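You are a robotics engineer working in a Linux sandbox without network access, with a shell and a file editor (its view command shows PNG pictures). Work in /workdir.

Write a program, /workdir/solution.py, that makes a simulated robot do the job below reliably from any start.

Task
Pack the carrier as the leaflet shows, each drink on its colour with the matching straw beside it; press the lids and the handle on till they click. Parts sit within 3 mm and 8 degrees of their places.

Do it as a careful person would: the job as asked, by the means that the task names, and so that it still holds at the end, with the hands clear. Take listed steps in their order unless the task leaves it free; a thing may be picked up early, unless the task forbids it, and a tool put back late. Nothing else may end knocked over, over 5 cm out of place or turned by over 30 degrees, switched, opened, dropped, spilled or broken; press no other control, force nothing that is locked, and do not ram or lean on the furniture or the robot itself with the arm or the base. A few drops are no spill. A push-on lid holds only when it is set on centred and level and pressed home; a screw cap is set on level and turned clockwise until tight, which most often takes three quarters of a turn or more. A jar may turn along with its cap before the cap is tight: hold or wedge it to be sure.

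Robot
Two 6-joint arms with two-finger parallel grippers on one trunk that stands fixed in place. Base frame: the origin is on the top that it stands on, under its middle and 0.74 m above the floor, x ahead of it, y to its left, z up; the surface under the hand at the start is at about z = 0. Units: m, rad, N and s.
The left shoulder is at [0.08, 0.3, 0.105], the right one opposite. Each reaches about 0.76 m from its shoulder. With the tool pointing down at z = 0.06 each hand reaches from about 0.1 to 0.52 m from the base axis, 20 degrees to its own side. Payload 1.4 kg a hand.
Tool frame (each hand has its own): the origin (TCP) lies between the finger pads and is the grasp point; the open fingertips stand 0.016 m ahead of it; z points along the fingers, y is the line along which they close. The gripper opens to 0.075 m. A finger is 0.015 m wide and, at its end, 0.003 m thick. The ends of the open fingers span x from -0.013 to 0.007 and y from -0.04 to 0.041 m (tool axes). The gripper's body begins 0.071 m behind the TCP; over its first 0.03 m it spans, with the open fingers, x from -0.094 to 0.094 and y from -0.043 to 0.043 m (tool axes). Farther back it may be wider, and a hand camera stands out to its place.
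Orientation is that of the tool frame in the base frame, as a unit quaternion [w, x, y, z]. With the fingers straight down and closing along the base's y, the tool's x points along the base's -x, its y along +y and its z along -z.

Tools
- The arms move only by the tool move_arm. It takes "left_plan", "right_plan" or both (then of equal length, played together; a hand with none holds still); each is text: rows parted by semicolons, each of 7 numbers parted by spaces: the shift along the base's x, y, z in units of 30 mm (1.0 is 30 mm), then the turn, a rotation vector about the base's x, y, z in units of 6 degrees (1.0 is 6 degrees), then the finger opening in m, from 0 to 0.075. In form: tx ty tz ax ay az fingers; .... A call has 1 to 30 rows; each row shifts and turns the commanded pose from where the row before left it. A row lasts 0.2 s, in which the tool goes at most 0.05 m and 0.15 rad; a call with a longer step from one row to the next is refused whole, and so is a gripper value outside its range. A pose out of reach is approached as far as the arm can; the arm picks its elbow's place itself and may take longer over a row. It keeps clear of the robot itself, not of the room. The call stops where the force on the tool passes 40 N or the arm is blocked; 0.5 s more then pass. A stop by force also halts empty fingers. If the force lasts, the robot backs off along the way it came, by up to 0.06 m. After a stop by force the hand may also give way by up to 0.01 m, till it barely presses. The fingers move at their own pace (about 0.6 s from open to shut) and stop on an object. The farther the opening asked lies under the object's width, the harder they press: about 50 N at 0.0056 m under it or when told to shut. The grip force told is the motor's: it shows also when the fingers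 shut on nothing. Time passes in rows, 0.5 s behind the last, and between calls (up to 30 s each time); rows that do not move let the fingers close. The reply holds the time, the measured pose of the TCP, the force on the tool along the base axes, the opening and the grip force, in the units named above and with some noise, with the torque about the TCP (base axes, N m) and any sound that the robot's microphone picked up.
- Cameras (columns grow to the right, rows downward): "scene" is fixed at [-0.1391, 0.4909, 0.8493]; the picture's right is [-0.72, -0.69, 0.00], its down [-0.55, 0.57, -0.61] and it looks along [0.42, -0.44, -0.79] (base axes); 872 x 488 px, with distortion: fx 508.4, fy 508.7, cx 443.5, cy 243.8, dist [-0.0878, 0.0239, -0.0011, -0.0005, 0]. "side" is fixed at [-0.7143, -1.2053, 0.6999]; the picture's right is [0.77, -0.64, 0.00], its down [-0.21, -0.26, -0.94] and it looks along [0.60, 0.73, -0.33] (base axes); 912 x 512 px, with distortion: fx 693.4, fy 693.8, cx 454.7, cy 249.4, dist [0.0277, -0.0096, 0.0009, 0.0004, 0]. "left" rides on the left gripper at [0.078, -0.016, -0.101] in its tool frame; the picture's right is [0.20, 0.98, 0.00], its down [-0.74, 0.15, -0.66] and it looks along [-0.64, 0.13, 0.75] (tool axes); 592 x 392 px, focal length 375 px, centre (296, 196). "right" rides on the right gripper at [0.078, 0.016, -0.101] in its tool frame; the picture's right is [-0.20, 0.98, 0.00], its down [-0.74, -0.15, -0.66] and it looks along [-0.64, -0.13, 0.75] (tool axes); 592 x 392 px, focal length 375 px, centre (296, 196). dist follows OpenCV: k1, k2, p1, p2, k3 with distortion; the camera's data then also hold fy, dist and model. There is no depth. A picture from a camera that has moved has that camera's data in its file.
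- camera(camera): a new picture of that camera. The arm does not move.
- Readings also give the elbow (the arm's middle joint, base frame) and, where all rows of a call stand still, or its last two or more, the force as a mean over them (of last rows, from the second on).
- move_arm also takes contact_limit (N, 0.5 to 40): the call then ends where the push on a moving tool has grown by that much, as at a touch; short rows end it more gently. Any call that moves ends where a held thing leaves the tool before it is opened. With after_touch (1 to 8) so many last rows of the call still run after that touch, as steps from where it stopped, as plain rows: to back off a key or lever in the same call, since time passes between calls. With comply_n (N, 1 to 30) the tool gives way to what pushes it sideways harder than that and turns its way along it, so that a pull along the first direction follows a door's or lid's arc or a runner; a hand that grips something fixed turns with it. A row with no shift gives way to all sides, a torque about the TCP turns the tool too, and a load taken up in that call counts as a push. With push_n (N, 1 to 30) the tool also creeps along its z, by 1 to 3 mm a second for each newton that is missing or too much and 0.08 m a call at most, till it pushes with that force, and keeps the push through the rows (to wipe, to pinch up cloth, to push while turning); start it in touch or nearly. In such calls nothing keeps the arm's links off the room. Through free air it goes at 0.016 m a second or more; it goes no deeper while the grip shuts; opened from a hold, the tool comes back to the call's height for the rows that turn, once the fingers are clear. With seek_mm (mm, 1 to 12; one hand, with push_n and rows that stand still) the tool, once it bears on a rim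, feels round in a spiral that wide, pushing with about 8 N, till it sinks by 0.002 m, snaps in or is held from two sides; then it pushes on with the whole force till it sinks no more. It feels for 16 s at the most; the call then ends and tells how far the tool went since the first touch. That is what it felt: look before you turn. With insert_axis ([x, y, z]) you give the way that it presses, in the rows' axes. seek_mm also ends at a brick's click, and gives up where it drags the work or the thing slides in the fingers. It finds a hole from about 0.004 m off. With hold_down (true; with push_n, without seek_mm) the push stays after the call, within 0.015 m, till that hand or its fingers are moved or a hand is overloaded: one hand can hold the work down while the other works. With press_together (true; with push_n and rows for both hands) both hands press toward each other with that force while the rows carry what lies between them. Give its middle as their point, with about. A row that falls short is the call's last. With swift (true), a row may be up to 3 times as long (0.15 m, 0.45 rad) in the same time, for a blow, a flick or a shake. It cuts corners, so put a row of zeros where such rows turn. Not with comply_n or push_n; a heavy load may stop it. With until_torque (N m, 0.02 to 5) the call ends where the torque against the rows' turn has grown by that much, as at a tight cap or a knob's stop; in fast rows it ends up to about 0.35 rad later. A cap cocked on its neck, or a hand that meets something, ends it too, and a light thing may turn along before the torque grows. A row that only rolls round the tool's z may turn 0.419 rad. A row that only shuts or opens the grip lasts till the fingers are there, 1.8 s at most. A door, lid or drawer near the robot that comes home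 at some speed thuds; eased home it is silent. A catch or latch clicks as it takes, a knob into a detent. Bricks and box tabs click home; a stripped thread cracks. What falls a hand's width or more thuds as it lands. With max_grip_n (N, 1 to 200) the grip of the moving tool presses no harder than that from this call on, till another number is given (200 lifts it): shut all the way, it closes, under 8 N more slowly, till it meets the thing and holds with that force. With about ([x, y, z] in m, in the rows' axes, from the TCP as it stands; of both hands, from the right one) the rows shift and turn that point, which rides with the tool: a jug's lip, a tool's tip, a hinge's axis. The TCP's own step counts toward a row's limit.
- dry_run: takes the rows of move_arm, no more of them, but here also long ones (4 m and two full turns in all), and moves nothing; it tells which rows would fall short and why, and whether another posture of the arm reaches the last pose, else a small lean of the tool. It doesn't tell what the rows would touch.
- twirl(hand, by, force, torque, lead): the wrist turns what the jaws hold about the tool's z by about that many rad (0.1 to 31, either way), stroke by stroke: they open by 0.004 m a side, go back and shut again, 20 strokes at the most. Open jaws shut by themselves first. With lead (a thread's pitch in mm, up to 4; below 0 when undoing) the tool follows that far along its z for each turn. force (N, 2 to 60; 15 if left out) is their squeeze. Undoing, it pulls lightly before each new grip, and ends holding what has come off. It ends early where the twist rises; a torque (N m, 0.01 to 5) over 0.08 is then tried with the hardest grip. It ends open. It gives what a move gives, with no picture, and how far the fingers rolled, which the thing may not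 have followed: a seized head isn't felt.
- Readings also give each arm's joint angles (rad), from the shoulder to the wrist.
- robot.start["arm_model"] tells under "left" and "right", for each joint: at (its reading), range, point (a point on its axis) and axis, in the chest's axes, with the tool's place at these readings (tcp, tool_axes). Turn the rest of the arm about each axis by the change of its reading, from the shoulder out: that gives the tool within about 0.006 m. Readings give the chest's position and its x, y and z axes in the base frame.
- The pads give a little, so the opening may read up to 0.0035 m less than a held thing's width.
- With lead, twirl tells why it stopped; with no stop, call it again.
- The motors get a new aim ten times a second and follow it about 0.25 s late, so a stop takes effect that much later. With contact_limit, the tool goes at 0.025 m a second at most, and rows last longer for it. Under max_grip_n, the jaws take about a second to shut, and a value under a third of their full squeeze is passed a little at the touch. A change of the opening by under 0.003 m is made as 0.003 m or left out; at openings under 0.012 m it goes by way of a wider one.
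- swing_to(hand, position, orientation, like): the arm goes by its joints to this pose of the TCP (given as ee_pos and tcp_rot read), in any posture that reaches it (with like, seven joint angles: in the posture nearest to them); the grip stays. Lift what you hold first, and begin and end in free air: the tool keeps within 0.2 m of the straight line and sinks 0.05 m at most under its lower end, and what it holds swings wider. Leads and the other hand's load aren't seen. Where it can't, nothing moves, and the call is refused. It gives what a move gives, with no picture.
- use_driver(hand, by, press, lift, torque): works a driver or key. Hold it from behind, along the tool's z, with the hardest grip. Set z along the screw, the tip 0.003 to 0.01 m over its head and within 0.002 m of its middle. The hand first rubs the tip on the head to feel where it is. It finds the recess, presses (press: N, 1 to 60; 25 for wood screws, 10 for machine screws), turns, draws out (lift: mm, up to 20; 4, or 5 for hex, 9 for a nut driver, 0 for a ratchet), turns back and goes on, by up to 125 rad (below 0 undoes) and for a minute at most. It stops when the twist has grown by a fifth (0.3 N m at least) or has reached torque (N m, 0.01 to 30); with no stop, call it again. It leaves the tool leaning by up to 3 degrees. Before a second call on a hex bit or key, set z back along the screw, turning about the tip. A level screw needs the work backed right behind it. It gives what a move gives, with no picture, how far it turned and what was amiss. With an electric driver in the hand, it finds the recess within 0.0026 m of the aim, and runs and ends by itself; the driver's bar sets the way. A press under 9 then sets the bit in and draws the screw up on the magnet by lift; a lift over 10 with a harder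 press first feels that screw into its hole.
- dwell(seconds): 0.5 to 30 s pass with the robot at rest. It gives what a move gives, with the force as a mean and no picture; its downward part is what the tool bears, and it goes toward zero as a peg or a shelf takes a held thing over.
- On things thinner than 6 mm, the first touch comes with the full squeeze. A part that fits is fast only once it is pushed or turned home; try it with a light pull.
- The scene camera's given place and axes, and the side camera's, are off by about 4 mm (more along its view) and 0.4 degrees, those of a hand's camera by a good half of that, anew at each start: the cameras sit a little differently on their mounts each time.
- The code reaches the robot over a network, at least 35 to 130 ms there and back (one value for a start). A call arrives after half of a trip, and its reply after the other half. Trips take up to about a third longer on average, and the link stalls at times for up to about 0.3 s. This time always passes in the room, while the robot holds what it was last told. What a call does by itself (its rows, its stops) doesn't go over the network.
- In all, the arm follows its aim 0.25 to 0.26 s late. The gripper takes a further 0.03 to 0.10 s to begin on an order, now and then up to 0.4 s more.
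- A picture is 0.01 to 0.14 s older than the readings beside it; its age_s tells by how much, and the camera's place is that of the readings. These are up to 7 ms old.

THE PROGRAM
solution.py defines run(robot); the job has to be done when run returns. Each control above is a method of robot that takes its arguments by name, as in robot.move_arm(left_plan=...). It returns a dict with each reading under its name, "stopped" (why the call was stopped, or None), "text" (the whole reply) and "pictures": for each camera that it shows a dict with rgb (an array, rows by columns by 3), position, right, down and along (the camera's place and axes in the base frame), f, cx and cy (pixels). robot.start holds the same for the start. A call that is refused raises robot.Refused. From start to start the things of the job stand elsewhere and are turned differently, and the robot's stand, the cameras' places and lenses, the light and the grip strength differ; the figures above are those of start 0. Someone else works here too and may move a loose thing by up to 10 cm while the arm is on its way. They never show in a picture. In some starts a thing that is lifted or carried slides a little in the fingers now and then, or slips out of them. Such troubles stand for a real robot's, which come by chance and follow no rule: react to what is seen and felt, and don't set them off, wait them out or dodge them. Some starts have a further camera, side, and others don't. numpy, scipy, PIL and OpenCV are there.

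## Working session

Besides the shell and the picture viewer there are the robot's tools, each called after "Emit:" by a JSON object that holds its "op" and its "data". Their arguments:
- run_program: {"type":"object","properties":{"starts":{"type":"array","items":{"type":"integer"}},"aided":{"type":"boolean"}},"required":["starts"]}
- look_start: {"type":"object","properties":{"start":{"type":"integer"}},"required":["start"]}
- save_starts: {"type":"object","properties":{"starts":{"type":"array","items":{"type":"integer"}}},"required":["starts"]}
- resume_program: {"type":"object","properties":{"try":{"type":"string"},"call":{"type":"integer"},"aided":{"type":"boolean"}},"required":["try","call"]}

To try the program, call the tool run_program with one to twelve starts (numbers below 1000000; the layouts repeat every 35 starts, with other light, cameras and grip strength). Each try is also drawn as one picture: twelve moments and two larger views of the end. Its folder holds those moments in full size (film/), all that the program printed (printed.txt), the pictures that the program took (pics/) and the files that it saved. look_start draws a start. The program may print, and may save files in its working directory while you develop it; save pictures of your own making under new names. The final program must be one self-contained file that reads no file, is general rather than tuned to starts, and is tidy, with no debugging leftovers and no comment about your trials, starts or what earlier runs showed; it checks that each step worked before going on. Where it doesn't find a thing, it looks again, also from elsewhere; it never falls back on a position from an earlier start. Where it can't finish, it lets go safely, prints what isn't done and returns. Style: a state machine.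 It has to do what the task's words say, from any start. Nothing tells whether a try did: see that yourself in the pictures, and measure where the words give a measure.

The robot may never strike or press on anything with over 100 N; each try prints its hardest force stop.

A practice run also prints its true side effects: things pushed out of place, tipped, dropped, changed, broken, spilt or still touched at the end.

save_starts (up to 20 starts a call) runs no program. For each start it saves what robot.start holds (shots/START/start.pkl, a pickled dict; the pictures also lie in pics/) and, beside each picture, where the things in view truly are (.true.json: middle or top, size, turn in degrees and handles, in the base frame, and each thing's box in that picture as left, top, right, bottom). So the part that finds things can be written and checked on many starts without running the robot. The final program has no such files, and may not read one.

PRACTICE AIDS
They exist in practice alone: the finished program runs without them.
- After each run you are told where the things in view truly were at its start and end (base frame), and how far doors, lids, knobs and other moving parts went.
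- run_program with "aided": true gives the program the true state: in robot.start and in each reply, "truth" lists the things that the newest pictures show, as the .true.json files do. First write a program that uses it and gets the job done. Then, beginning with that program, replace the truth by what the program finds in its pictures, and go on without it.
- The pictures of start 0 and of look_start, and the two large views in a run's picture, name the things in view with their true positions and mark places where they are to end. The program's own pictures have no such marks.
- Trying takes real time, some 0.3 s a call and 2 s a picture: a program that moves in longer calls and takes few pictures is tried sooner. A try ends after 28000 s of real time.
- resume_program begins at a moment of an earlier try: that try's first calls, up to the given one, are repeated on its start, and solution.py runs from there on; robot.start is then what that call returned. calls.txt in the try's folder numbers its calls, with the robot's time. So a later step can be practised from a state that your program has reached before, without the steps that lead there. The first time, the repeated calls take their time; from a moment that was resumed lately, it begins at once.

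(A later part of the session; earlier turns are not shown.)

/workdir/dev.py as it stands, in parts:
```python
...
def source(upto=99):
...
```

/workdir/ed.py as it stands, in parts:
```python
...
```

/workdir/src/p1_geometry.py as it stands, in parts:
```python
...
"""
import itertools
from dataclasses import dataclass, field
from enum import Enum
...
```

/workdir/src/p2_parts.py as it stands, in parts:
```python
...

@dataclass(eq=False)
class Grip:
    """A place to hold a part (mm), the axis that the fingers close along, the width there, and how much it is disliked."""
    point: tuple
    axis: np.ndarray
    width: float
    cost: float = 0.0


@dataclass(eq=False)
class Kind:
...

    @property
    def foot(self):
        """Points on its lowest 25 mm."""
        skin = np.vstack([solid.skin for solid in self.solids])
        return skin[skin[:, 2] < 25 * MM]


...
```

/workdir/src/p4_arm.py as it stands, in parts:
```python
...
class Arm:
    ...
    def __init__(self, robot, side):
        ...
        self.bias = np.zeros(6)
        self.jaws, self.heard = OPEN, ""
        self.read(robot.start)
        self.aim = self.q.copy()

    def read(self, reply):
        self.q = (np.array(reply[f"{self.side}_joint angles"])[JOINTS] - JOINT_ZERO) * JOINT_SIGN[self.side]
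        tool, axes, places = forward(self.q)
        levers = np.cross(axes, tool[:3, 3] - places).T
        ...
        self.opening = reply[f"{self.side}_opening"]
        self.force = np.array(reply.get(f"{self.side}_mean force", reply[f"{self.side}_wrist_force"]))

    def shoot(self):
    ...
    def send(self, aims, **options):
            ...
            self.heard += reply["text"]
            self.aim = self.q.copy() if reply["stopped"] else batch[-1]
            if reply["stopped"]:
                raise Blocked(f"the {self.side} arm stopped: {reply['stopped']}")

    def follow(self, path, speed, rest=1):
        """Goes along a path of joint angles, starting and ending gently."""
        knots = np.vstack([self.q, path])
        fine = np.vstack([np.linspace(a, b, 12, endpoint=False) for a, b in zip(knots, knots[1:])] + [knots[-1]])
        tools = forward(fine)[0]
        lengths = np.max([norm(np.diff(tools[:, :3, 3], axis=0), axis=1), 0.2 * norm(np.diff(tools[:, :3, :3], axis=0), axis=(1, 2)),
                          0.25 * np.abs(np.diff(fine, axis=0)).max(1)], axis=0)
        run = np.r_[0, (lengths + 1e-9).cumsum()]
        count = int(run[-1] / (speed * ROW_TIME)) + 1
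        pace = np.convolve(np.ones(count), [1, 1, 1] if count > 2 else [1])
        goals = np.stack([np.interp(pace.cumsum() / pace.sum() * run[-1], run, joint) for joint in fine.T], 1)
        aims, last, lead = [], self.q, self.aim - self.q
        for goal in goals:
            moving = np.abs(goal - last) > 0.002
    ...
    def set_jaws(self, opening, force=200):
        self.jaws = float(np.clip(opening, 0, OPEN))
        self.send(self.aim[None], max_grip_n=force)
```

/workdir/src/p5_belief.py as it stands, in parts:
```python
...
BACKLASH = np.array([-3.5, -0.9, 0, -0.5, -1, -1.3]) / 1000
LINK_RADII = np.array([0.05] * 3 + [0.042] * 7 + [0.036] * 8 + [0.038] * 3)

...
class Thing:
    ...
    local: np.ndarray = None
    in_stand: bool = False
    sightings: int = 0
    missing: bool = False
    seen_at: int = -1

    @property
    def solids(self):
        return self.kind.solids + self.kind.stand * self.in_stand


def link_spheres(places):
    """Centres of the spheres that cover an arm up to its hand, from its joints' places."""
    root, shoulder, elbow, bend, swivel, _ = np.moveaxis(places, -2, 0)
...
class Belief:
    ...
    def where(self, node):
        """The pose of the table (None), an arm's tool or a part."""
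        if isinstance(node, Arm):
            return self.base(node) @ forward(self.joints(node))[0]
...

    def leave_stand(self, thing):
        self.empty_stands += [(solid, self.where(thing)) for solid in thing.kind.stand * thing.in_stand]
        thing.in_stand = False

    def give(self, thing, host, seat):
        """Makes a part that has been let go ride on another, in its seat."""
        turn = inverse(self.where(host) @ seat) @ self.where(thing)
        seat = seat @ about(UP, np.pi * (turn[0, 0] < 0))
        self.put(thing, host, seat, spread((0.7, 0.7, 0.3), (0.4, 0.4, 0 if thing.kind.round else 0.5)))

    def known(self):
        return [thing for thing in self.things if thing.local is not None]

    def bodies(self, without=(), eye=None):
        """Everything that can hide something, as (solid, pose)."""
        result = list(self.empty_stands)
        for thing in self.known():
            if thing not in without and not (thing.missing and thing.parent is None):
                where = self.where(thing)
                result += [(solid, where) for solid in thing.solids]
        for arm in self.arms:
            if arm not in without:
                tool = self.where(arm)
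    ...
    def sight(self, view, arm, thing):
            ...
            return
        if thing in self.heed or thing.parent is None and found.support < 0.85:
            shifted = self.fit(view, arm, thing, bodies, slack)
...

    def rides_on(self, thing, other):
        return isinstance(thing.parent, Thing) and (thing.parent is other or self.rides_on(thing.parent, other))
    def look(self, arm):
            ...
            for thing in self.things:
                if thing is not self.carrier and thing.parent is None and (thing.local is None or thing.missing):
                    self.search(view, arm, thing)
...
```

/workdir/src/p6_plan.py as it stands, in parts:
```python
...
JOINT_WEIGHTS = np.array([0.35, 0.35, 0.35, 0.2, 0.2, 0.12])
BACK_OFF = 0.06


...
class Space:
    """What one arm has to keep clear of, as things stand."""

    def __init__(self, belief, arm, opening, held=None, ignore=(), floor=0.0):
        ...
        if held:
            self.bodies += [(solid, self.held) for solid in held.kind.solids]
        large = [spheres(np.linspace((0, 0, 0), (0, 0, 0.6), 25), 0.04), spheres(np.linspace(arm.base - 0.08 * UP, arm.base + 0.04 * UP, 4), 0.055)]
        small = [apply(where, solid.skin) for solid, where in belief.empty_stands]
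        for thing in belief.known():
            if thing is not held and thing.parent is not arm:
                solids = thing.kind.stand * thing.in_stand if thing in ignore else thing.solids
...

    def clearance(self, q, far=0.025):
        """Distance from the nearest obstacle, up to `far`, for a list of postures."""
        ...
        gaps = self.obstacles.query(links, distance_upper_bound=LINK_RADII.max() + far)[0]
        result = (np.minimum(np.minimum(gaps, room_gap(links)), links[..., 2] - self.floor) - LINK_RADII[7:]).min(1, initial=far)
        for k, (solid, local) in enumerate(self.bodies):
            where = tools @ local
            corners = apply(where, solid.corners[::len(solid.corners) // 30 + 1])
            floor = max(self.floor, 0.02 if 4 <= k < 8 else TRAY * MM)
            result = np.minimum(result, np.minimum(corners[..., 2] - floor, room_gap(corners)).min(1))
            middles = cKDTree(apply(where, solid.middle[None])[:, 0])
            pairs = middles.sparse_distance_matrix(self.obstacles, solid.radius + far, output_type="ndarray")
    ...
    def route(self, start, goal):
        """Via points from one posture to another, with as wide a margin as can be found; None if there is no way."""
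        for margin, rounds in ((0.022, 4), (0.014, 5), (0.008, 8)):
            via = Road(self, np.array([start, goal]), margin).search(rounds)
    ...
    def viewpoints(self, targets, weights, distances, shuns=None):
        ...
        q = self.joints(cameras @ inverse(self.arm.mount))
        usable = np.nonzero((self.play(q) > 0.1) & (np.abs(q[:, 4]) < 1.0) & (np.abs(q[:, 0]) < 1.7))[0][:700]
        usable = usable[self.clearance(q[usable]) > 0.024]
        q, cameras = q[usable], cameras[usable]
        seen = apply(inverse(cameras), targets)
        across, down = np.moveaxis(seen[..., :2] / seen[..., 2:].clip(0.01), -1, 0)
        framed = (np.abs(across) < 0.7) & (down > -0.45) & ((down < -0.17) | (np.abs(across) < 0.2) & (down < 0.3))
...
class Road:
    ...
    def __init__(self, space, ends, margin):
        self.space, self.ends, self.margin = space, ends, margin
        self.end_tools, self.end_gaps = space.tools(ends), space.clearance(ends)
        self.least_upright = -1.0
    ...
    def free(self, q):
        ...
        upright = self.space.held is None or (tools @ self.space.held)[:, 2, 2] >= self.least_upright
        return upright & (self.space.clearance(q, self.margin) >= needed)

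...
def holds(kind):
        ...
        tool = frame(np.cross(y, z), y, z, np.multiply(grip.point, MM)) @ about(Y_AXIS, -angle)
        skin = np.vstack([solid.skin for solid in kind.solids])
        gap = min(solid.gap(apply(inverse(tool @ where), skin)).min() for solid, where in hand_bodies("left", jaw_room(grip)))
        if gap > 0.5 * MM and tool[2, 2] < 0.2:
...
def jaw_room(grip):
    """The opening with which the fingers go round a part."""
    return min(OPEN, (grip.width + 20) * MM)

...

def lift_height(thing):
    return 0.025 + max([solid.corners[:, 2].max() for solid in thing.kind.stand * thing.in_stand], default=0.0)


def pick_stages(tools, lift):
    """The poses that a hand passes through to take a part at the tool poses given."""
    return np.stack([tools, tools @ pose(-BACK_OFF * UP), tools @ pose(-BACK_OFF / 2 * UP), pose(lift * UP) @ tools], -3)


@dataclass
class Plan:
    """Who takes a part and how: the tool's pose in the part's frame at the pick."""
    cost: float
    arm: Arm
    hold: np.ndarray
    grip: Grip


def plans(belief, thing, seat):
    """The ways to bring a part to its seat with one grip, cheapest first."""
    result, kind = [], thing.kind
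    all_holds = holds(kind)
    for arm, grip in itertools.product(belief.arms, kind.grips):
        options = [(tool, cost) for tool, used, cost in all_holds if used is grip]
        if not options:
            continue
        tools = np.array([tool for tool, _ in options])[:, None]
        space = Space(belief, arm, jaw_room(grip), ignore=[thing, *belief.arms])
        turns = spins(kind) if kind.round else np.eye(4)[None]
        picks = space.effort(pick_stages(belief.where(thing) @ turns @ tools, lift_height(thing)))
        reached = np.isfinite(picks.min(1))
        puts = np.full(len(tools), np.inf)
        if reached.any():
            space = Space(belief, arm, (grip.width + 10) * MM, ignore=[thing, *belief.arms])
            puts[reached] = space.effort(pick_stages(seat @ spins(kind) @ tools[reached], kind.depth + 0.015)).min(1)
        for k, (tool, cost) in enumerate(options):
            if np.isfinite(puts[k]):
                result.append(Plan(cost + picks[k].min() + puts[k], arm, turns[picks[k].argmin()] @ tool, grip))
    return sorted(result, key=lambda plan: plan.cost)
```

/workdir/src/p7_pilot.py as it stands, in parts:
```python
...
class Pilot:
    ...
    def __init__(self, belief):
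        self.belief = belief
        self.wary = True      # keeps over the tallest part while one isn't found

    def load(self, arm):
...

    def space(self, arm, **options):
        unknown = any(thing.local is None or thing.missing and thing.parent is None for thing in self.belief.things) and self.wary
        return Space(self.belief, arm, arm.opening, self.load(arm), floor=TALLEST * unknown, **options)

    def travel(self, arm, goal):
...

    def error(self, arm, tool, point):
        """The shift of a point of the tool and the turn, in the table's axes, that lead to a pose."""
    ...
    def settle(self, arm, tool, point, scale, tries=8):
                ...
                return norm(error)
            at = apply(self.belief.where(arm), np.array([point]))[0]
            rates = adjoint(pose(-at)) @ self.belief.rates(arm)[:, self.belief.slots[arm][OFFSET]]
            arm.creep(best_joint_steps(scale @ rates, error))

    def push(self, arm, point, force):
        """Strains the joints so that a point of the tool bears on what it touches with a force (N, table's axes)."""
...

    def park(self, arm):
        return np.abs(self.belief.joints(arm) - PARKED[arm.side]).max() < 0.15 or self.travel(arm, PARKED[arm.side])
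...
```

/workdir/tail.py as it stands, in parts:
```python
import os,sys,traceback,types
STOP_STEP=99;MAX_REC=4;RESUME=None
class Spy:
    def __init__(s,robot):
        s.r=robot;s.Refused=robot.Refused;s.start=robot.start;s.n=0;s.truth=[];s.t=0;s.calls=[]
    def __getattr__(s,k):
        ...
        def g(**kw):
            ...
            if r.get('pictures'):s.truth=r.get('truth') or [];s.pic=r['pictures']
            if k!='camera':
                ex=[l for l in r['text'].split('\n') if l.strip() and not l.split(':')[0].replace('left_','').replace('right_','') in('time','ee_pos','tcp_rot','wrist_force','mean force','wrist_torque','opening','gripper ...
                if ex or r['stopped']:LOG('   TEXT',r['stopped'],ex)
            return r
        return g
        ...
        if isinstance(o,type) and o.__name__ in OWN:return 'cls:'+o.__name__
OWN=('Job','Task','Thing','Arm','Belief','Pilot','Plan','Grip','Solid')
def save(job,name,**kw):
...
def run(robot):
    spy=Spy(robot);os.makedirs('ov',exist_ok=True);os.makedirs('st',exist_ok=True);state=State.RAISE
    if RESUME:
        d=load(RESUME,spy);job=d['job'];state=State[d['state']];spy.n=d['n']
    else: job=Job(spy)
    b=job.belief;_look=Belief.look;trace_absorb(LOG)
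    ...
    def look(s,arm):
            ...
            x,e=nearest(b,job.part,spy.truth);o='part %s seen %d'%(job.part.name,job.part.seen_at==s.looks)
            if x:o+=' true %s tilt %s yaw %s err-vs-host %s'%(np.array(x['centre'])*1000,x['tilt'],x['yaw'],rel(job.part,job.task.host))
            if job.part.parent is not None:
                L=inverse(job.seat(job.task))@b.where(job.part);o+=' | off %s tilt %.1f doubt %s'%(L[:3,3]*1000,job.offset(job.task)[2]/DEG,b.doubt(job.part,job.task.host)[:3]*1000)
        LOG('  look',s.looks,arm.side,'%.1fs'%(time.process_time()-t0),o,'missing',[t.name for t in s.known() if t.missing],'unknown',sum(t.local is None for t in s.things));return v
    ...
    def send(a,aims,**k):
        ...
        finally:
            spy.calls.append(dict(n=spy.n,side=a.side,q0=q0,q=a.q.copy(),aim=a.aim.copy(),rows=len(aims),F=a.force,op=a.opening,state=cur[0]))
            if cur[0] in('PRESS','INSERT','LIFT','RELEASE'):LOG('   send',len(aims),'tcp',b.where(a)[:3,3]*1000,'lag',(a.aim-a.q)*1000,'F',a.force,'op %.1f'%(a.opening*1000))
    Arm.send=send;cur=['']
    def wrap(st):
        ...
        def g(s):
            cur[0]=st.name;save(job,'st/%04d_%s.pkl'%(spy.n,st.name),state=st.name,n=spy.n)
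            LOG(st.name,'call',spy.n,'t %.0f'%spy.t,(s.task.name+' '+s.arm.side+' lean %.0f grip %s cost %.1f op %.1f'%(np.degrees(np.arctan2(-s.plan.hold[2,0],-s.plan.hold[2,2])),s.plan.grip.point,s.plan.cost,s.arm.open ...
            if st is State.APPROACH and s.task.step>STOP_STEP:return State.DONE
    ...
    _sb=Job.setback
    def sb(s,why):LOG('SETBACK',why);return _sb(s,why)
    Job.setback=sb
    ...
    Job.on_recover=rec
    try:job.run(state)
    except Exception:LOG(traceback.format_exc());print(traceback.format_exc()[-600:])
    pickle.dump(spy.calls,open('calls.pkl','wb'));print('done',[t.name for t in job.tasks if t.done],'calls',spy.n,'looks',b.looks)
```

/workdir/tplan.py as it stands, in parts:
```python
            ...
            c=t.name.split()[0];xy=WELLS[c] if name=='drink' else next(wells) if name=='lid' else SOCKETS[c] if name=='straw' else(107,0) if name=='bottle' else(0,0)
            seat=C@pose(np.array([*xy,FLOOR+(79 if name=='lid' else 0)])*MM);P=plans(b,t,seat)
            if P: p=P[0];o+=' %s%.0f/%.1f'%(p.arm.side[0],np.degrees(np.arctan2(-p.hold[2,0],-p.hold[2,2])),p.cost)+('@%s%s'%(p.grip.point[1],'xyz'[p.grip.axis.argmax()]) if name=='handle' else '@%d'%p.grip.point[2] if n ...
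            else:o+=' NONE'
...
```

```bash
cd /workdir; cat > e7.py <<'EOF'
from ed import *
# ---- arm
sub('p4','''        self.jaws, self.heard = OPEN, ""
''','''        self.jaws, self.heard = OPEN, ""
        self.gripped = 0.0      # the opening on a held part
''','''    def read(self, reply):
''','''    def read(self, reply):
        self.reply = reply
''','''            self.aim = self.q.copy() if reply["stopped"] else batch[-1]
            if reply["stopped"]:
                raise Blocked(f"the {self.side} arm stopped: {reply['stopped']}")
''','''            self.aim = self.q.copy() if reply["stopped"] else batch[-1]
            if self.opening < self.gripped - 6 * MM:
                self.gripped = 0.0
                raise Blocked("the part has left the fingers")
            if reply["stopped"]:
                raise Blocked(f"the {self.side} arm {reply['stopped']}")
            if "out of reach" in reply["text"]:
                self.aim_here()
                raise Blocked(f"the {self.side} arm fell short")

    def aim_here(self):
        """Rows are steps from the last aim. Where that is in doubt, this makes the arm's own pose its aim."""
        position, orientation, like = (self.reply[f"{self.side}_{name}"] for name in ("ee_pos", "tcp_rot", "joint angles"))
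        self.aim = self.q.copy()
        with contextlib.suppress(self.robot.Refused):
            self.read(self.robot.swing_to(hand=self.side, position=list(position), orientation=list(orientation), like=list(like)))
''','''        self.jaws = float(np.clip(opening, 0, OPEN))
''','''        self.jaws, self.gripped = float(np.clip(opening, 0, OPEN)), 0.0
''','''        self.force = np.array(reply.get(f"{self.side}_mean force", reply[f"{self.side}_wrist_force"]))
''','')
sub('p1','import itertools\n','import contextlib\nimport itertools\n')
# ---- belief
sub('p5','''@dataclass(eq=False)
class Thing:''','''@dataclass(eq=False)
class Seat:
    """A place for a part: its pose in a host (None for the table), and how far the part goes down into it."""
    host: object
    local: np.ndarray
    depth: float


@dataclass(eq=False)
class Thing:''','''    in_stand: bool = False
    sightings: int = 0
    missing: bool = False
    seen_at: int = -1
''','''    in_stand: bool = False
    seats: list = field(default_factory=list)    # where it may belong
    home: Seat = None                            # where it was first taken from
    sightings: int = 0
    missing: bool = False
    seen_at: int = -1
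    vain_looks: int = 0

    @property
    def found(self):
        return self.sightings >= 2 and not self.missing or isinstance(self.parent, Arm)
''','''        """The pose of the table (None), an arm's tool or a part."""
''','''        """The pose of the table (None), an arm's tool, a seat or a part."""
        if isinstance(node, Seat):
            return self.where(node.host) @ node.local
''')
cut('p5','    def leave_stand(','    def known(','''    def leave_stand(self, thing):
        if thing.home is None:
            thing.home = Seat(None, self.where(thing), thing.kind.depth if thing.in_stand else FLAT_DEPTH)
        self.empty_stands += [(solid, self.where(thing)) for solid in thing.kind.stand * thing.in_stand]
        thing.in_stand = False

    def give(self, thing, seat):
        """Leaves a part that has been let go in a seat."""
        turn = inverse(self.where(seat)) @ self.where(thing)
        self.put(thing, seat.host, seat.local @ about(UP, np.pi * (turn[0, 0] < 0)), self.seat_play(thing) * (1 if seat.host else 9))

    @staticmethod
    def seat_play(thing):
        return spread((0.7, 0.7, 0.3), (0.4, 0.4, 0 if thing.kind.round else 0.5))

    def offset(self, thing, seat):
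        """How a part lies off a seat: sideways, upward and tilted."""
        here, there = self.where(thing), self.where(seat)
        shift = here[:3, 3] - there[:3, 3]
        return norm(shift[:2]), shift[2], np.arccos(min(1, here[:3, 2] @ there[:3, 2]))

''')
cut('p5','''        if thing in self.heed or thing.parent is None and found.support < 0.85:''','    def rides_on(','''        checked = thing in self.heed or thing.parent is None
        for widening, unless_over in ((1, 1.0 if thing in self.heed else 0.85), (9, 0.7)):
            if checked and found.support <= unless_over:
                shifted = self.fit(view, arm, thing, bodies, widening * slack)
                if (shifted and shifted.merit > 10 and shifted.support > max(0.75, found.support - 0.02)
                        and self.evidence(arm, thing, shifted, widening * slack) > self.evidence(arm, thing, shifted, 0) + 4):
                    self.loosen(thing, widening * slack)
                    found = shifted
        if found.support > (0.68 if thing.found else 0.8):
            self.absorb(arm, thing, found)
            self.count_sighting(arm, thing)
        elif checked and found.count > 40 and found.support < (0.55 if thing.found else 0.7):
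            thing.missing = not isinstance(thing.parent, Arm)

    def count_sighting(self, arm, thing):
        thing.sightings, thing.missing, thing.seen_at = thing.sightings + 1, False, self.looks
        self.carrier_views[arm] += thing is self.carrier

    def guesses(self, view, arm, thing, riders):
        """Where a picture suggests that a part is, as (parent, pose in it, covariance before the match, covariance after it)."""
        for seat in thing.seats * (thing.home is not None):
            if seat.host.found and not any(other.parent is seat.host and seat in other.seats for other in self.things if other is not thing):
                yield seat.host, seat.local, 4 * self.seat_play(thing), 4 * self.seat_play(thing)
        taken = np.zeros(view.size[::-1], np.float32)
        for solid, where in self.seen_from(arm, riders + [self.carrier]):
            corners = apply(where, solid.corners)
            if corners[:, 2].min() > 0.01:
                cv2.fillConvexPoly(taken, cv2.convexHull(np.rint(view.project(corners)).astype(np.int32)), 1.0)
        loose = thing is not self.carrier
        tilt = 2.2 if thing.kind.stand else 0.3 * loose
        turn = 6 if thing is self.carrier else 0 if thing.kind.round else 13
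        height = (2 if thing.sightings else 0.7) * loose
        for guess in likely_poses(view, self.camera(arm), thing.kind, [pose(TRAY * MM * UP * loose)], taken):
            yield None, guess, spread((14, 14, height), (tilt, tilt, turn)), spread((26, 26, height), (tilt, tilt, 2 * turn))

    def search(self, view, arm, thing):
        """Looks all over a picture for a part whose place isn't known."""
        riders = [other for other in self.known() if other is thing or self.rides_on(other, thing)]
        bodies = self.seen_from(arm, riders)
        before = thing.parent, thing.local, thing.in_stand, thing.missing, self.state.copy(), self.covariance.copy()
        best, best_merit = None, 9
        for parent, local, narrow, wide in list(self.guesses(view, arm, thing, riders)):
            self.put(thing, parent, local, narrow)
            thing.in_stand = bool(thing.kind.stand) and thing.home is None
            found = self.fit(view, arm, thing, bodies)
            if found and found.merit > best_merit and found.support > 0.8 and colour_fill(view, thing.kind, found.where, bodies) > 0.3:
                best, best_merit = (parent, local, wide, found), found.merit
        if best:
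            self.put(thing, *best[:3])
            self.absorb(arm, thing, best[3])
            thing.sightings = 0
            self.count_sighting(arm, thing)
        else:
            thing.parent, thing.local, thing.in_stand, thing.missing, self.state, self.covariance = before

''')
sub('p5','if thing is not self.carrier and thing.parent is None and (thing.local is None or thing.missing):','if thing is not self.carrier and (thing.local is None or thing.missing):',
 'LINK_RADII = ','FLAT_DEPTH = 3 * MM\nLINK_RADII = ')
# ---- plan
sub('p6','''            self.bodies += [(solid, self.held) for solid in held.kind.solids]
''','''            self.bodies += [(solid, self.held) for solid in held.kind.solids]
        corners = [apply(local, solid.corners[::len(solid.corners) // 30 + 1]) for solid, local in self.bodies]
        self.corners = np.vstack(corners)
        self.table = np.repeat([0.02 if solid in PALMS[arm.side] else TRAY * MM for solid, _ in self.bodies], [len(part) for part in corners])
''','''    def clearance(self''','''    def height(self, q):
        """The height of the lowest point of the hand and its load."""
        return apply(self.tools(q), self.corners)[..., 2].min(-1)

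    def clearance(self''','''links[..., 2] - self.floor) - LINK_RADII[7:]).min(1, initial=far)
        for k, (solid, local) in enumerate(self.bodies):
            where = tools @ local
            corners = apply(where, solid.corners[::len(solid.corners) // 30 + 1])
            floor = max(self.floor, 0.02 if 4 <= k < 8 else TRAY * MM)
            result = np.minimum(result, np.minimum(corners[..., 2] - floor, room_gap(corners)).min(1))
''','''links[..., 2]) - LINK_RADII[7:]).min(1, initial=far)
        corners = apply(tools, self.corners)
        result = np.minimum(result, np.minimum(corners[..., 2] - self.table, room_gap(corners)).min(1))
        for solid, local in self.bodies:
            where = tools @ local
''','''        for margin, rounds in ((0.022, 4)''','''        if self.play(goal) < 0 or self.clearance(goal[None])[0] < 0:
            return None
        for margin, rounds in ((0.022, 4)''','self.end_tools, self.end_gaps = space.tools(ends), space.clearance(ends)','self.end_tools, self.end_gaps, self.end_heights = space.tools(ends), space.clearance(ends), space.height(ends)',
'''        return upright & (self''','''        high = self.space.height(q) >= np.minimum(self.space.floor, (self.end_heights - 3 * MM + 0.4 * away).min(1))
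        return upright & high & (self''','''(np.abs(q[:, 0]) < 1.7))[0][:700]
''','''(np.abs(q[:, 0]) < 1.7))[0]
        usable = usable[self.height(q[usable]) > self.floor + 0.02][:600]
        if not len(usable):
            return []
''','''    """What one arm has to keep clear of, as things stand."""''','''    """What one arm has to keep clear of, as things stand. On its ways it also keeps over `floor`."""''')
cut('p6','def lift_height(',None,'''def lift_height(thing):
    return 0.02 + (thing.kind.depth if thing.kind.stand or isinstance(thing.parent, Thing) else 0.005)


def pick_stages(tools, lift):
    """The poses that a hand passes through to take a part at the tool poses given."""
    return np.stack([tools, tools @ pose(-BACK_OFF * UP), tools @ pose(-BACK_OFF / 2 * UP), pose(lift * UP) @ tools], -3)


@dataclass
class Plan:
    """Who takes a part, how (the tool's pose in the part's frame) and where to."""
    arm: Arm
    hold: np.ndarray
    grip: Grip
    goal: Seat


def free_spots(belief, thing):
    """Poses in which a part could stand on a tray, among the places that other parts have left."""
    places = np.array([other.home.local[:3, 3] for other in belief.things if other.home and not other.kind.stand]).reshape(-1, 3)
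    first, second = np.nonzero(np.triu(norm(places[:, None] - places, axis=2) < 0.14))
    places = (places[first] + places[second]) / 2
    if not len(places):
        return np.zeros((0, 4, 4))
    turns = about(UP, np.arange(0, 180, 180 if thing.kind.round else 15) * DEG)
    spots = (pose(places[thinned(places, 0.02)])[:, None] @ turns).reshape(-1, 4, 4)
    on_tray = cKDTree(places[:, :2]).query(apply(spots, thing.kind.foot)[..., :2])[0].max(1) < 0.034
    others = Space(belief, belief.arms[0], OPEN, ignore=[thing, *belief.arms]).obstacles
    return spots[on_tray & (others.query(apply(spots, thing.kind.skin))[0].min(1) > 0.02)]


def best_plan(belief, thing, seat, whim=0.0):
    """The best way to bring a part to its seat or, if one grip can't, to a spot from which another can; None if there is none.
    `whim` varies the choice."""
    kind = thing.kind
    choices = [(arm, *hold) for arm in belief.arms for hold in holds(kind)]
    tools, dislike = (np.array([choice[column] for choice in choices]) for column in (1, 3))
    dislike = dislike + whim * RANDOM.random(len(choices))

    def efforts(poses, wanted, lift, room):
        result = np.full((len(choices), len(poses)), np.inf)
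        for arm, grip in itertools.product(belief.arms, kind.grips):
            rows = wanted & [choice[0] is arm and choice[2] is grip for choice in choices]
            if rows.any():
                space = Space(belief, arm, min(OPEN, grip.width * MM + room), ignore=[thing, *belief.arms])
                result[rows] = space.effort(pick_stages(poses @ tools[rows, None], lift))
        return result

    everyone = np.ones(len(choices), bool)
    turns = spins(kind) if kind.round else np.eye(4)[None]
    picks = efforts(belief.where(thing) @ turns, everyone, lift_height(thing), JAW_ROOM)
    takes = dislike + picks.min(1)
    puts = efforts(belief.where(seat) @ spins(kind), everyone, kind.depth + 0.015, JAW_ROOM / 2).min(1)
    totals, goals = (takes + puts)[:, None], [seat]
    spots = [] if np.isfinite(totals).any() else free_spots(belief, thing)
    if len(spots):
        relays = efforts((spots[:, None] @ spins(kind)).reshape(-1, 4, 4), np.isfinite(takes) | np.isfinite(puts), lift_height(thing), JAW_ROOM)
        relays = relays.reshape(len(choices), len(spots), -1).min(2)
        totals = takes[:, None] + relays + ((dislike + puts)[:, None] + relays).min(0)
        goals = [Seat(None, spot, FLAT_DEPTH) for spot in spots]
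    if not np.isfinite(totals).any():
        return None
    row, column = np.unravel_index(totals.argmin(), totals.shape)
    return Plan(choices[row][0], turns[picks[row].argmin()] @ tools[row], choices[row][2], goals[column])


''')
sub('p6','''        skin = np.vstack([solid.skin for solid in kind.solids])
''','','inverse(tool @ where), skin)','inverse(tool @ where), kind.skin)','return min(OPEN, (grip.width + 20) * MM)','return min(OPEN, grip.width * MM + JAW_ROOM)','BACK_OFF = 0.06\n','BACK_OFF, JAW_ROOM = 0.06, 0.02\n')
sub('p2','''    @property
    def foot(self):
        """Points on its lowest 25 mm."""
        skin = np.vstack([solid.skin for solid in self.solids])
        return skin[skin[:, 2] < 25 * MM]
''','''    def __post_init__(self):
        self.skin = np.vstack([solid.skin for solid in self.solids])
        self.foot = self.skin[self.skin[:, 2] < 25 * MM]
''')
# ---- pilot
sub('p7','''        self.wary = True      # keeps over the tallest part while one isn't found
''','''        self.floor = TALLEST      # ways are kept over this height
''','''    def space(self, arm, **options):
        unknown = any(thing.local is None or thing.missing and thing.parent is None for thing in self.belief.things) and self.wary
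        return Space(self.belief, arm, arm.opening, self.load(arm), floor=TALLEST * unknown, **options)
''','''    def space(self, arm):
        return Space(self.belief, arm, arm.opening, self.load(arm), floor=self.floor)
''','''    def error(self''','''    def ease(self, arm, shift):
        """Shifts the tool by so much, or as far as the room round it doesn't get tighter."""
        space = self.space(arm)
        q = space.joints(pose(np.linspace(0, 1, 25)[:, None] * shift) @ self.belief.where(arm))
        q = q[np.logical_and.accumulate(np.isfinite(q).all(1))]
        if len(q):
            gaps = space.clearance(q)
            self.slide(arm, space.tools(q[np.logical_and.accumulate(gaps >= min(gaps[0] - 3 * MM, 2 * MM))][-1]))

    def levers(self, arm, point):
        """How each joint shifts a point of the tool and turns the tool, in the table's axes."""
        at = apply(self.belief.where(arm), np.array([point]))[0]
        return adjoint(pose(-at)) @ self.belief.rates(arm)[:, self.belief.slots[arm][OFFSET]]

    def dip(self, arm, point, depth):
        """Lowers a point of the tool by the shoulder alone. The other joints stay stuck, so it doesn't wander sideways."""
        arm.follow([arm.q - depth / self.levers(arm, point)[2, 1] * np.eye(6)[1]], SLOW / 2)

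    def before_dip(self, arm, tool, point, depth):
        """The pose from which a dip of that depth ends at the tool pose given."""
        at, lever = pose(apply(tool, np.array([point]))[0]), self.levers(arm, point)[:, 1]
        return at @ step(depth * lever / lever[2]) @ inverse(at) @ tool

    def error(self''','''            at = apply(self.belief.where(arm), np.array([point]))[0]
            rates = adjoint(pose(-at)) @ self.belief.rates(arm)[:, self.belief.slots[arm][OFFSET]]
            arm.creep(best_joint_steps(scale @ rates, error))
''','''            arm.creep(best_joint_steps(scale @ self.levers(arm, point), error))
''')
cut('p7','    def push(','    def park(','''    def strain(self, arm, point, force):
        """How far the joints' aims have to lead for a point of the tool to bear on something with a force (N, table's axes)."""
        return force @ self.levers(arm, point)[:3] / STIFFNESS

''')
EOF
python e7.py
cat > src/p8_job.py <<'EOF'
# ---------------------------------------------------------------- the job

State = Enum("State", "RAISE SURVEY CHOOSE APPROACH GRASP LIFT CARRY ALIGN INSERT PRESS RELEASE CHECK RECOVER LET_GO INSPECT FINISH DONE")
TABLE_GRID = np.array([(x, y, z) for x in np.arange(0.1, 0.52, 0.04) for y in np.arange(-0.6, 0.75, 0.04) for z in (0.0, 0.09)])
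LID_SEAT = 78.5 * MM
HOVER = 0.014                       # over a seat's rim at the end of a carry
MOST_STRAIN, LEAST_PRESS = 0.26, 17    # rad that a joint's aim may lead; N under which nothing clicks
MOST_SETBACKS, MOST_LOOKS = 10, 40      # for one task; for one part that isn't found


@dataclass(eq=False)
class Task:
    """One seat to fill: the step of the leaflet and the parts that would do."""
    name: str
    step: int
    parts: list
    seat: Seat
    clicked: Thing = None
    setbacks: int = 0

    def __post_init__(self):
        for part in self.parts:
            part.seats.append(self.seat)


def leaflet():
    """All parts, and the tasks that the leaflet sets."""
    carrier = Thing("carrier", CARRIER)
    drinks = {colour: Thing(f"{colour} drink", drink(colour)) for colour in COLOURS}
    lids = [Thing(f"lid {k + 1}", LID) for k in range(len(COLOURS))]

    def into_carrier(step_number, thing, place):
        return Task(thing.name, step_number, [thing], Seat(carrier, pose(np.array([*place, FLOOR]) * MM), thing.kind.depth))

    tasks = [into_carrier(2, drinks[colour], WELLS[colour]) for colour in COLOURS]
    tasks += [Task(f"lid of the {colour} drink", 3, lids, Seat(drinks[colour], pose(LID_SEAT * UP), LID.depth)) for colour in COLOURS]
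    tasks += [into_carrier(4, Thing("bottle", BOTTLE), (107, 0)), into_carrier(4, Thing("ice pack", PACK), (0, 0))]
    tasks += [into_carrier(5, Thing(f"{colour} straw", straw(colour)), SOCKETS[colour]) for colour in COLOURS]
    tasks += [into_carrier(6, Thing("handle", HANDLE), (0, 0))]
    return [carrier] + list(dict.fromkeys(part for task in tasks for part in task.parts)), tasks


def tolerance(shift_mm, turn_deg):
    """The matrix that scales an error so that it is one at these sizes."""
    return np.sqrt(inverse(spread(shift_mm, turn_deg)))


class Job:
    """The state machine. Each state is a method that returns the next state."""

    def __init__(self, robot):
        self.arms = [Arm(robot, side) for side in JOINT_SIGN]
        things, self.tasks = leaflet()
        self.belief = Belief(self.arms, things)
        self.pilot = Pilot(self.belief)
        self.carrier = self.belief.carrier
        self.times_seen = np.zeros(len(TABLE_GRID))
        self.task = self.part = self.plan = self.arm = self.goal = None
        self.spin = np.eye(4)               # how the part is turned in its seat
        self.entries = self.troubles = 0    # with the present grip
        self.stray_setbacks = self.inspections = 0

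    def run(self, state=State.RAISE):
        while state is not State.DONE:
            try:
                state = getattr(self, f"on_{state.name.lower()}")()
            except Blocked as trouble:
                state = self.setback(trouble)
        for task in self.tasks:
            if not self.done(task):
                print(f"not done: {task.name}")

    # ---- helpers

    def setback(self, why, then=State.RECOVER):
        print(f"{self.task.name if self.task else 'looking round'}: {why}")
        self.troubles += 1
        if self.task:
            self.task.setbacks += 1
        else:
            self.stray_setbacks += 1
        return then if max(self.troubles, self.stray_setbacks) < 2 * MOST_SETBACKS else State.DONE

    def sits(self, part, seat):
        sideways, up, tilt = self.belief.offset(part, seat)
        return sideways < 5 * MM and up < max(5 * MM, 0.4 * seat.depth) and tilt < 8 * DEG

    def done(self, task):
        return any(part.parent is task.seat.host and not part.missing and self.sits(part, task.seat)
                   and (task.clicked is part or not part.kind.press) for part in task.parts)

    def spare_parts(self, task):
        """The parts that a task could be done with now."""
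        host = task.seat.host
        ready = host.local is not None and not host.missing and (host is self.carrier or host.parent is self.carrier)
        return [part for part in task.parts if ready and part.local is not None and not part.missing and part.parent in (None, host)]

    def holding(self):
        return self.part is not None and self.part.parent is self.arm and self.arm.gripped > 0

    def clicked(self):
        if self.part.kind.press and self.goal is self.task.seat and "snap" in self.arm.heard:
            self.task.clicked = self.part
        return self.task.clicked is self.part

    def other_arm(self):
        return next(arm for arm in self.arms if arm is not self.arm)

    def grasp_pose(self, back=0.0):
        return self.belief.where(self.part) @ self.plan.hold @ pose(-back * UP)

    def in_hand(self):
        return inverse(self.belief.where(self.arm)) @ self.belief.where(self.part)

    def seat_pose(self, height):
        """The tool's pose with the part that high over its goal."""
        return pose(height * UP) @ self.belief.where(self.goal) @ self.spin @ inverse(self.in_hand())

    def entry_pose(self):
        """The tool's pose just over the goal's rim, from which a dip takes the part in squarely."""
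        return self.pilot.before_dip(self.arm, self.seat_pose(self.goal.depth - 2 * MM), self.in_hand()[:3, 3], 7 * MM)

    def look_at(self, parts):
        """Looks at parts from a new place."""
        targets = np.vstack([apply(self.belief.where(part), part.kind.skin[RANDOM.integers(len(part.kind.skin), size=30)]) for part in parts])
        self.pilot.inspect(self.arms, targets, (0.17, 0.32))

    def interest(self, wanted):
        """How much a look at each point of the table's grid is worth."""
        def near(things, radius):
            places = np.array([self.belief.where(thing)[:3, 3] for thing in things]).reshape(-1, 1, 3)
            return np.exp(-0.5 * (norm((TABLE_GRID - places)[..., :2], axis=2) / radius) ** 2).max(0, initial=0)

        if self.carrier.local is None:
            return np.exp(-np.abs(TABLE_GRID - [0.35, 0.1, 0]).sum(1) / 0.1) * 0.3 ** self.times_seen
        loose = [thing for thing in self.belief.known() if thing.parent is None and thing is not self.carrier]
        missing = [thing for thing in wanted if thing.missing]
        worth = 0.01 + any(thing.local is None for thing in wanted) * (0.15 + near(loose, 0.07))
        worth += 3 * near(missing, 0.06) + 0.3 * near(missing, 0.2)
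        worth += 3 * near([thing for thing in wanted if thing.local is not None and not thing.missing], 0.03)
        return worth * 0.3 ** self.times_seen

    # ---- states

    def on_raise(self):
        for arm in self.arms:
            arm.follow([arm.q - 0.5 * np.eye(6)[1]], LADEN)
            arm.set_jaws(OPEN)
        return State.SURVEY

    def on_survey(self):
        """Looks round until every part has been seen twice, and the carrier by both hands."""
        idle = [arm for arm in self.arms if self.pilot.load(arm) is None]
        blind = [arm for arm in idle if not self.belief.carrier_views[arm]]
        for thing in self.belief.things:
            thing.vain_looks = thing.vain_looks + 1 if not thing.found or thing is self.carrier and blind else 0
        wanted = [thing for thing in self.belief.things if 0 < thing.vain_looks <= MOST_LOOKS]
        self.pilot.floor = TALLEST if wanted else 0.0
        if not wanted:
            self.times_seen[:] = 0
            return State.CHOOSE
        if blind and self.carrier in wanted and self.carrier.local is not None and not self.carrier.missing:
            seen = self.pilot.inspect(blind, apply(self.belief.where(self.carrier), CARRIER.rims["rim"][0][::8]), (0.2, 0.32))
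        else:
            seen = self.pilot.inspect(idle, TABLE_GRID, (0.24, 0.38), self.interest(wanted))
        if seen:
            self.times_seen += self.belief.sees(*seen, TABLE_GRID)
        return State.SURVEY

    def on_choose(self):
        """Picks the next seat of the leaflet's current step, and the best way to fill it."""
        if self.holding():
            return State.CARRY
        self.task = self.part = None
        waiting = [task for task in self.tasks if task.setbacks < MOST_SETBACKS and self.spare_parts(task) and not self.done(task)]
        if not waiting:
            return State.INSPECT
        self.task = min(waiting, key=lambda task: (task.step, task.setbacks // 3, -self.belief.where(task.seat)[0, 3]))
        self.part = min(self.spare_parts(self.task), key=lambda part: self.belief.offset(part, self.task.seat)[0])
        self.plan = best_plan(self.belief, self.part, self.task.seat, whim=0.5 * max(0, self.task.setbacks - 1))
        self.troubles = 0
        if self.plan is None:
            return self.setback("no grip reaches both the part and its seat", State.SURVEY)
        self.arm, self.goal = self.plan.arm, self.plan.goal
        self.belief.heed = [self.carrier, self.part, self.task.seat.host]
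        return State.APPROACH

    def on_approach(self):
        """Brings the open fingers round the part, looking again at each stage."""
        arm, part = self.arm, self.part
        planned, first_look = self.belief.where(part), self.belief.looks + 1
        self.pilot.park(self.other_arm())
        arm.set_jaws(jaw_room(self.plan.grip))
        if not self.pilot.travel(arm, self.pilot.space(arm).joints(self.grasp_pose(BACK_OFF))):
            return self.setback("no way to the part", State.SURVEY)
        for back in (0.03, 0.0):
            self.belief.look(arm)
            part.missing |= back == 0 and part.seen_at < first_look
            if part.missing or norm(apply(self.belief.where(part) - planned, part.kind.skin), axis=1).max() > 0.02:
                return self.setback("the part isn't where it was")
            self.pilot.slide(arm, self.grasp_pose(back))
        return State.GRASP

    def on_grasp(self):
        arm, part, grip = self.arm, self.part, self.plan.grip
        self.belief.look(arm)
        if part.missing or norm(self.pilot.error(arm, self.grasp_pose(), np.zeros(3))[:3]) > 0.018:
            return self.setback("the part isn't between the fingers")
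        axes = np.kron(np.eye(2), self.grasp_pose()[:3, :3].T)
        self.pilot.settle(arm, self.grasp_pose(), np.zeros(3), tolerance((1.8, 1.0, 1.8), (1.2, 3, 1.2)) @ axes)
        arm.set_jaws(0, part.kind.squeeze)
        if abs(arm.opening / MM - grip.width) > 6:
            part.missing = True
            return self.setback(f"the fingers closed to {arm.opening / MM:.0f} mm")
        resting = part.parent is self.goal.host and part.kind.press and self.sits(part, self.goal)
        self.spin = about(UP, np.pi * (self.belief.where(part)[:3, 0] @ self.belief.where(self.goal)[:3, 0] < 0))
        if part.kind.round:
            self.spin = about(UP, twist_of(inverse(self.belief.where(self.goal)) @ self.belief.where(part))[5])
        self.lift = lift_height(part)
        self.belief.leave_stand(part)
        self.belief.take(part, arm, grip)
        arm.gripped, arm.heard, self.task.clicked, self.entries, self.troubles = arm.opening, "", None, 0, 0
        return State.PRESS if resting else State.LIFT

    def on_lift(self):
        self.pilot.slide(self.arm, pose(self.lift * UP) @ self.belief.where(self.arm))
        self.belief.look(self.arm)
        return State.CARRY

    def on_carry(self):
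        """Takes the part to just over its goal, turned the way that leaves the hand most room."""
        if self.troubles >= 3 or self.carrier.missing:
            self.goal = self.part.home
        self.pilot.park(self.other_arm())
        space = Space(self.belief, self.arm, self.arm.opening + JAW_ROOM / 2, ignore=[self.part])
        turns, height = spins(self.part.kind), self.goal.depth + HOVER
        costs = space.effort(pick_stages(self.belief.where(self.goal) @ turns @ inverse(self.in_hand()), height), least=0.0)
        for k in np.argsort(costs)[:4]:
            self.spin = turns[k]
            if np.isfinite(costs[k]) and self.pilot.travel(self.arm, space.joints(self.seat_pose(height))):
                self.entries = 0
                return State.ALIGN
        return self.setback("no way to the seat")

    def on_align(self):
        """Measures the part against its goal, with the other hand's camera too if need be, and centres it over the rim."""
        arm, part, goal = self.arm, self.part, self.goal
        self.belief.look(arm)
        sideways, _, tilt = self.belief.offset(part, goal)
        if self.carrier.missing or goal.host and goal.host.missing or sideways > 0.02 or tilt > 12 * DEG:
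            return self.setback("the part isn't over its seat")
        self.pilot.slide(arm, self.entry_pose())
        self.belief.look(arm)
        if goal.host and norm(self.belief.doubt(part, goal.host)[:2]) > 0.9 * MM or self.entries > 0:
            targets = apply(self.belief.where(part), part.kind.foot)
            self.pilot.inspect([self.other_arm()], targets, (0.15, 0.3), shuns=unit(targets.mean(0) - self.belief.camera(arm)[:3, 3]))
            self.pilot.park(self.other_arm())
        dither = pose(RANDOM.normal(size=3) * [1, 1, 0] * 0.8 * MM * (self.entries > 1))
        scale = tolerance((0.8, 0.8, 2.0), (1.5, 1.5, 10 if part.kind.round else 0.8))
        self.pilot.settle(arm, dither @ self.entry_pose(), self.in_hand()[:3, 3], scale)
        return State.INSERT

    def on_insert(self):
        arm, part, goal = self.arm, self.part, self.goal
        self.entries += 1
        self.pilot.dip(arm, self.in_hand()[:3, 3], self.belief.offset(part, goal)[1] - goal.depth + 0.01)
        if goal.depth > 0.01 and self.belief.offset(part, goal)[1] < goal.depth - 5 * MM:
            self.pilot.slide(arm, self.seat_pose(-3 * MM), SLOW / 2)
        self.belief.look(arm)
        presses = part.kind.press and goal is self.task.seat
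        if self.belief.offset(part, goal)[1] < max(3.6 * MM, 0.3 * goal.depth) or presses and part.kind.round and self.entries > 2:
            return State.PRESS if presses else State.RELEASE
        return State.ALIGN if self.entries < 4 else self.setback("the part doesn't go in")

    def on_press(self):
        """Presses ever harder until the click. A hand that leans too far for that lets go, and a better grip is taken."""
        arm, force = self.arm, self.part.kind.press
        start, strain = arm.aim.copy(), self.pilot.strain(arm, self.in_hand()[:3, 3], -UP)
        most = min(force, MOST_STRAIN / np.abs(strain).max())
        steps_left = 2
        for level in np.linspace(0.25, 1, 7) * most if most > LEAST_PRESS else []:
            arm.send(np.linspace(arm.aim, start + level * strain, 4)[1:])
            steps_left -= self.clicked()
            if not steps_left:
                break
        arm.relax()
        return State.RELEASE if self.clicked() or most < 0.75 * force or self.entries > 2 else State.ALIGN

    def on_release(self):
        arm = self.arm
        self.belief.give(self.part, self.goal)
        arm.set_jaws(arm.opening + JAW_ROOM * (0.6 if self.goal.host else 1), self.part.kind.squeeze)
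        self.pilot.slide(arm, self.belief.where(arm) @ pose(-BACK_OFF * UP))
        return State.CHECK

    def on_check(self):
        """Sees that the part is where it was left."""
        first_look = self.belief.looks + 1
        self.belief.look(self.arm)
        for _ in range(2):
            if self.part.seen_at < first_look:
                self.look_at([self.part])
        if self.done(self.task):
            return State.SURVEY
        if self.goal is not self.task.seat or self.sits(self.part, self.goal) and not self.part.missing:
            return self.setback("set down, to be gripped anew", State.SURVEY)
        return self.setback("the part doesn't sit in its place", State.SURVEY)

    def on_recover(self):
        """Gets the hand clear after trouble."""
        if self.part is None:
            return State.SURVEY
        arm = self.arm
        arm.relax()
        if self.holding() and self.clicked():
            return State.RELEASE
        if self.holding() and self.troubles >= 6:
            return State.LET_GO
        if self.holding():
            self.pilot.ease(arm, max(0.01, self.goal.depth + HOVER - self.belief.offset(self.part, self.goal)[1]) * UP)
            return State.SURVEY
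        if self.part.parent is arm:
            self.belief.lose(self.part)
        arm.set_jaws(max(jaw_room(self.plan.grip), arm.opening + JAW_ROOM / 2))
        self.pilot.ease(arm, -BACK_OFF * self.belief.where(arm)[:3, 2])
        return State.SURVEY

    def on_let_go(self):
        """Lowers a part that can't be brought anywhere as far as it goes, and leaves it there."""
        if self.troubles < 8:
            self.pilot.ease(self.arm, -0.2 * UP)
        self.arm.set_jaws(jaw_room(self.plan.grip))
        return State.RECOVER

    def on_inspect(self):
        """Looks the packed carrier over once more."""
        self.belief.heed, first_look = self.belief.things, self.belief.looks + 1
        done = [task for task in self.tasks if self.done(task)]
        self.inspections += 1
        for _ in range(4):
            unseen = [thing for thing in self.belief.things if thing.parent is not None and thing.seen_at < first_look]
            if unseen:
                self.look_at(unseen)
        return State.FINISH if self.inspections > 2 or all(self.done(task) for task in done) else State.SURVEY

    def on_finish(self):
        for arm in self.arms:
            self.pilot.park(arm)
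        return State.DONE


def run(robot):
    Job(robot).run()
EOF
python - <<'EOF'
from ed import *
sub('tail.py',"if k!='camera':\n                ex=[l for l in r['text'].split('\\n') if l.strip() and","if k!='camera':\n                s.F=np.array(r[(kw.get('hand') or next(x for x in kw if x.endswith('_plan'))[:-5])+'_wrist_force'])\n                ex=[l for l in r['text'].split('\\n') if l.strip() and 'stops so far' not in l and",
"'Plan','Grip','Solid')","'Plan','Grip','Solid','Seat')","rel(job.part,job.task.host))","rel(job.part,job.task.seat.host))",
"L=inverse(job.seat(job.task))@b.where(job.part);o+=' | off %s tilt %.1f doubt %s'%(L[:3,3]*1000,job.offset(job.task)[2]/DEG,b.doubt(job.part,job.task.host)[:3]*1000)","L=inverse(b.where(job.goal))@b.where(job.part);o+=' | off %s tilt %.1f doubt %s'%(L[:3,3]*1000,b.offset(job.part,job.goal)[2]/DEG,b.doubt(job.part,job.goal.host)[:3]*1000)",
"F=a.force,","F=spy.F,","'F',a.force","'F',spy.F","' lean %.0f grip %s cost %.1f op %.1f'%(np.degrees(np.arctan2(-s.plan.hold[2,0],-s.plan.hold[2,2])),s.plan.grip.point,s.plan.cost,","' lean %.0f grip %s %s op %.1f'%(np.degrees(np.arctan2(-s.plan.hold[2,0],-s.plan.hold[2,2])),s.plan.grip.point,'' if s.goal is s.task.seat else 'SPOT',",
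"def sb(s,why):LOG('SETBACK',why);return _sb(s,why)","def sb(s,why,*a):LOG('SETBACK',why);return _sb(s,why,*a)","print('done',[t.name for t in job.tasks if t.done],'calls'","print('done',sum(job.done(t) for t in job.tasks),'calls'",
"save(job,'st/%04d_%s.pkl'%(spy.n,st.name),state=st.name,n=spy.n)","save(job,'st/%04d_%s.pkl'%(spy.n,st.name),state=st.name,n=spy.n);HOOK(s,st,spy)","RESUME=None\n","RESUME=None;HOOK=lambda *a:0\n","s.calls=[]","s.calls=[];s.F=0",
"    try:job.run(state)","    try:job.run(state)",
"    if RESUME:\n","    if RESUME:\n        LOG('resume')\n")
sub('p8',"        self.entries = self.troubles = 0 ","        self.lift = 0.0\n        self.entries = self.troubles = 0 ")
sub('tplan.py',"P=plans(b,t,seat)","P=best_plan(b,t,Seat(None,seat,t.kind.depth))","if P: p=P[0];o+=' %s%.0f/%.1f'%(p.arm.side[0],np.degrees(np.arctan2(-p.hold[2,0],-p.hold[2,2])),p.cost)","if P: p=P;o+=' %s%.0f%s'%(p.arm.side[0],np.degrees(np.arctan2(-p.hold[2,0],-p.hold[2,2])),'' if p.goal.local is seat else 'SPOT%s%.0f'%(p.goal.local[:2,3],twist_of(p.goal.local)[5]/DEG))","            b.put(t,None,seat,","            b.leave_stand(t);b.put(t,None,seat,")
EOF
export OMP_NUM_THREADS=1; timeout 300 python tplan.py 29 7 0; python mk.py dev MAX_REC=12; python -m pyflakes solution.py 2>&1 | head
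```

```text
29  |dri l7 l7 l15 l15 |lid r30 r22 r15 r15 |bot l15@76 |ice l15 |str r22@135 r45@100 r15@100 r38@100 |han r22SPOT[ 0.31 -0.21]75@0x 7s
7  |dri l7 l15 l7 l7 |lid l15 l15 l15 l15 |bot l-0@53 |ice l22 |str l45@135 l30@85 l45@115 r22@100 |han l68@0x 7s
0  |dri l15 l7 l15 l7 |lid r15 r22 r30 r22 |bot l15@76 |ice l15 |str r30@135 r-15@70 r45@100 r30@100 |han r30@0x 7s
python3.13: No module named pyflakes
```

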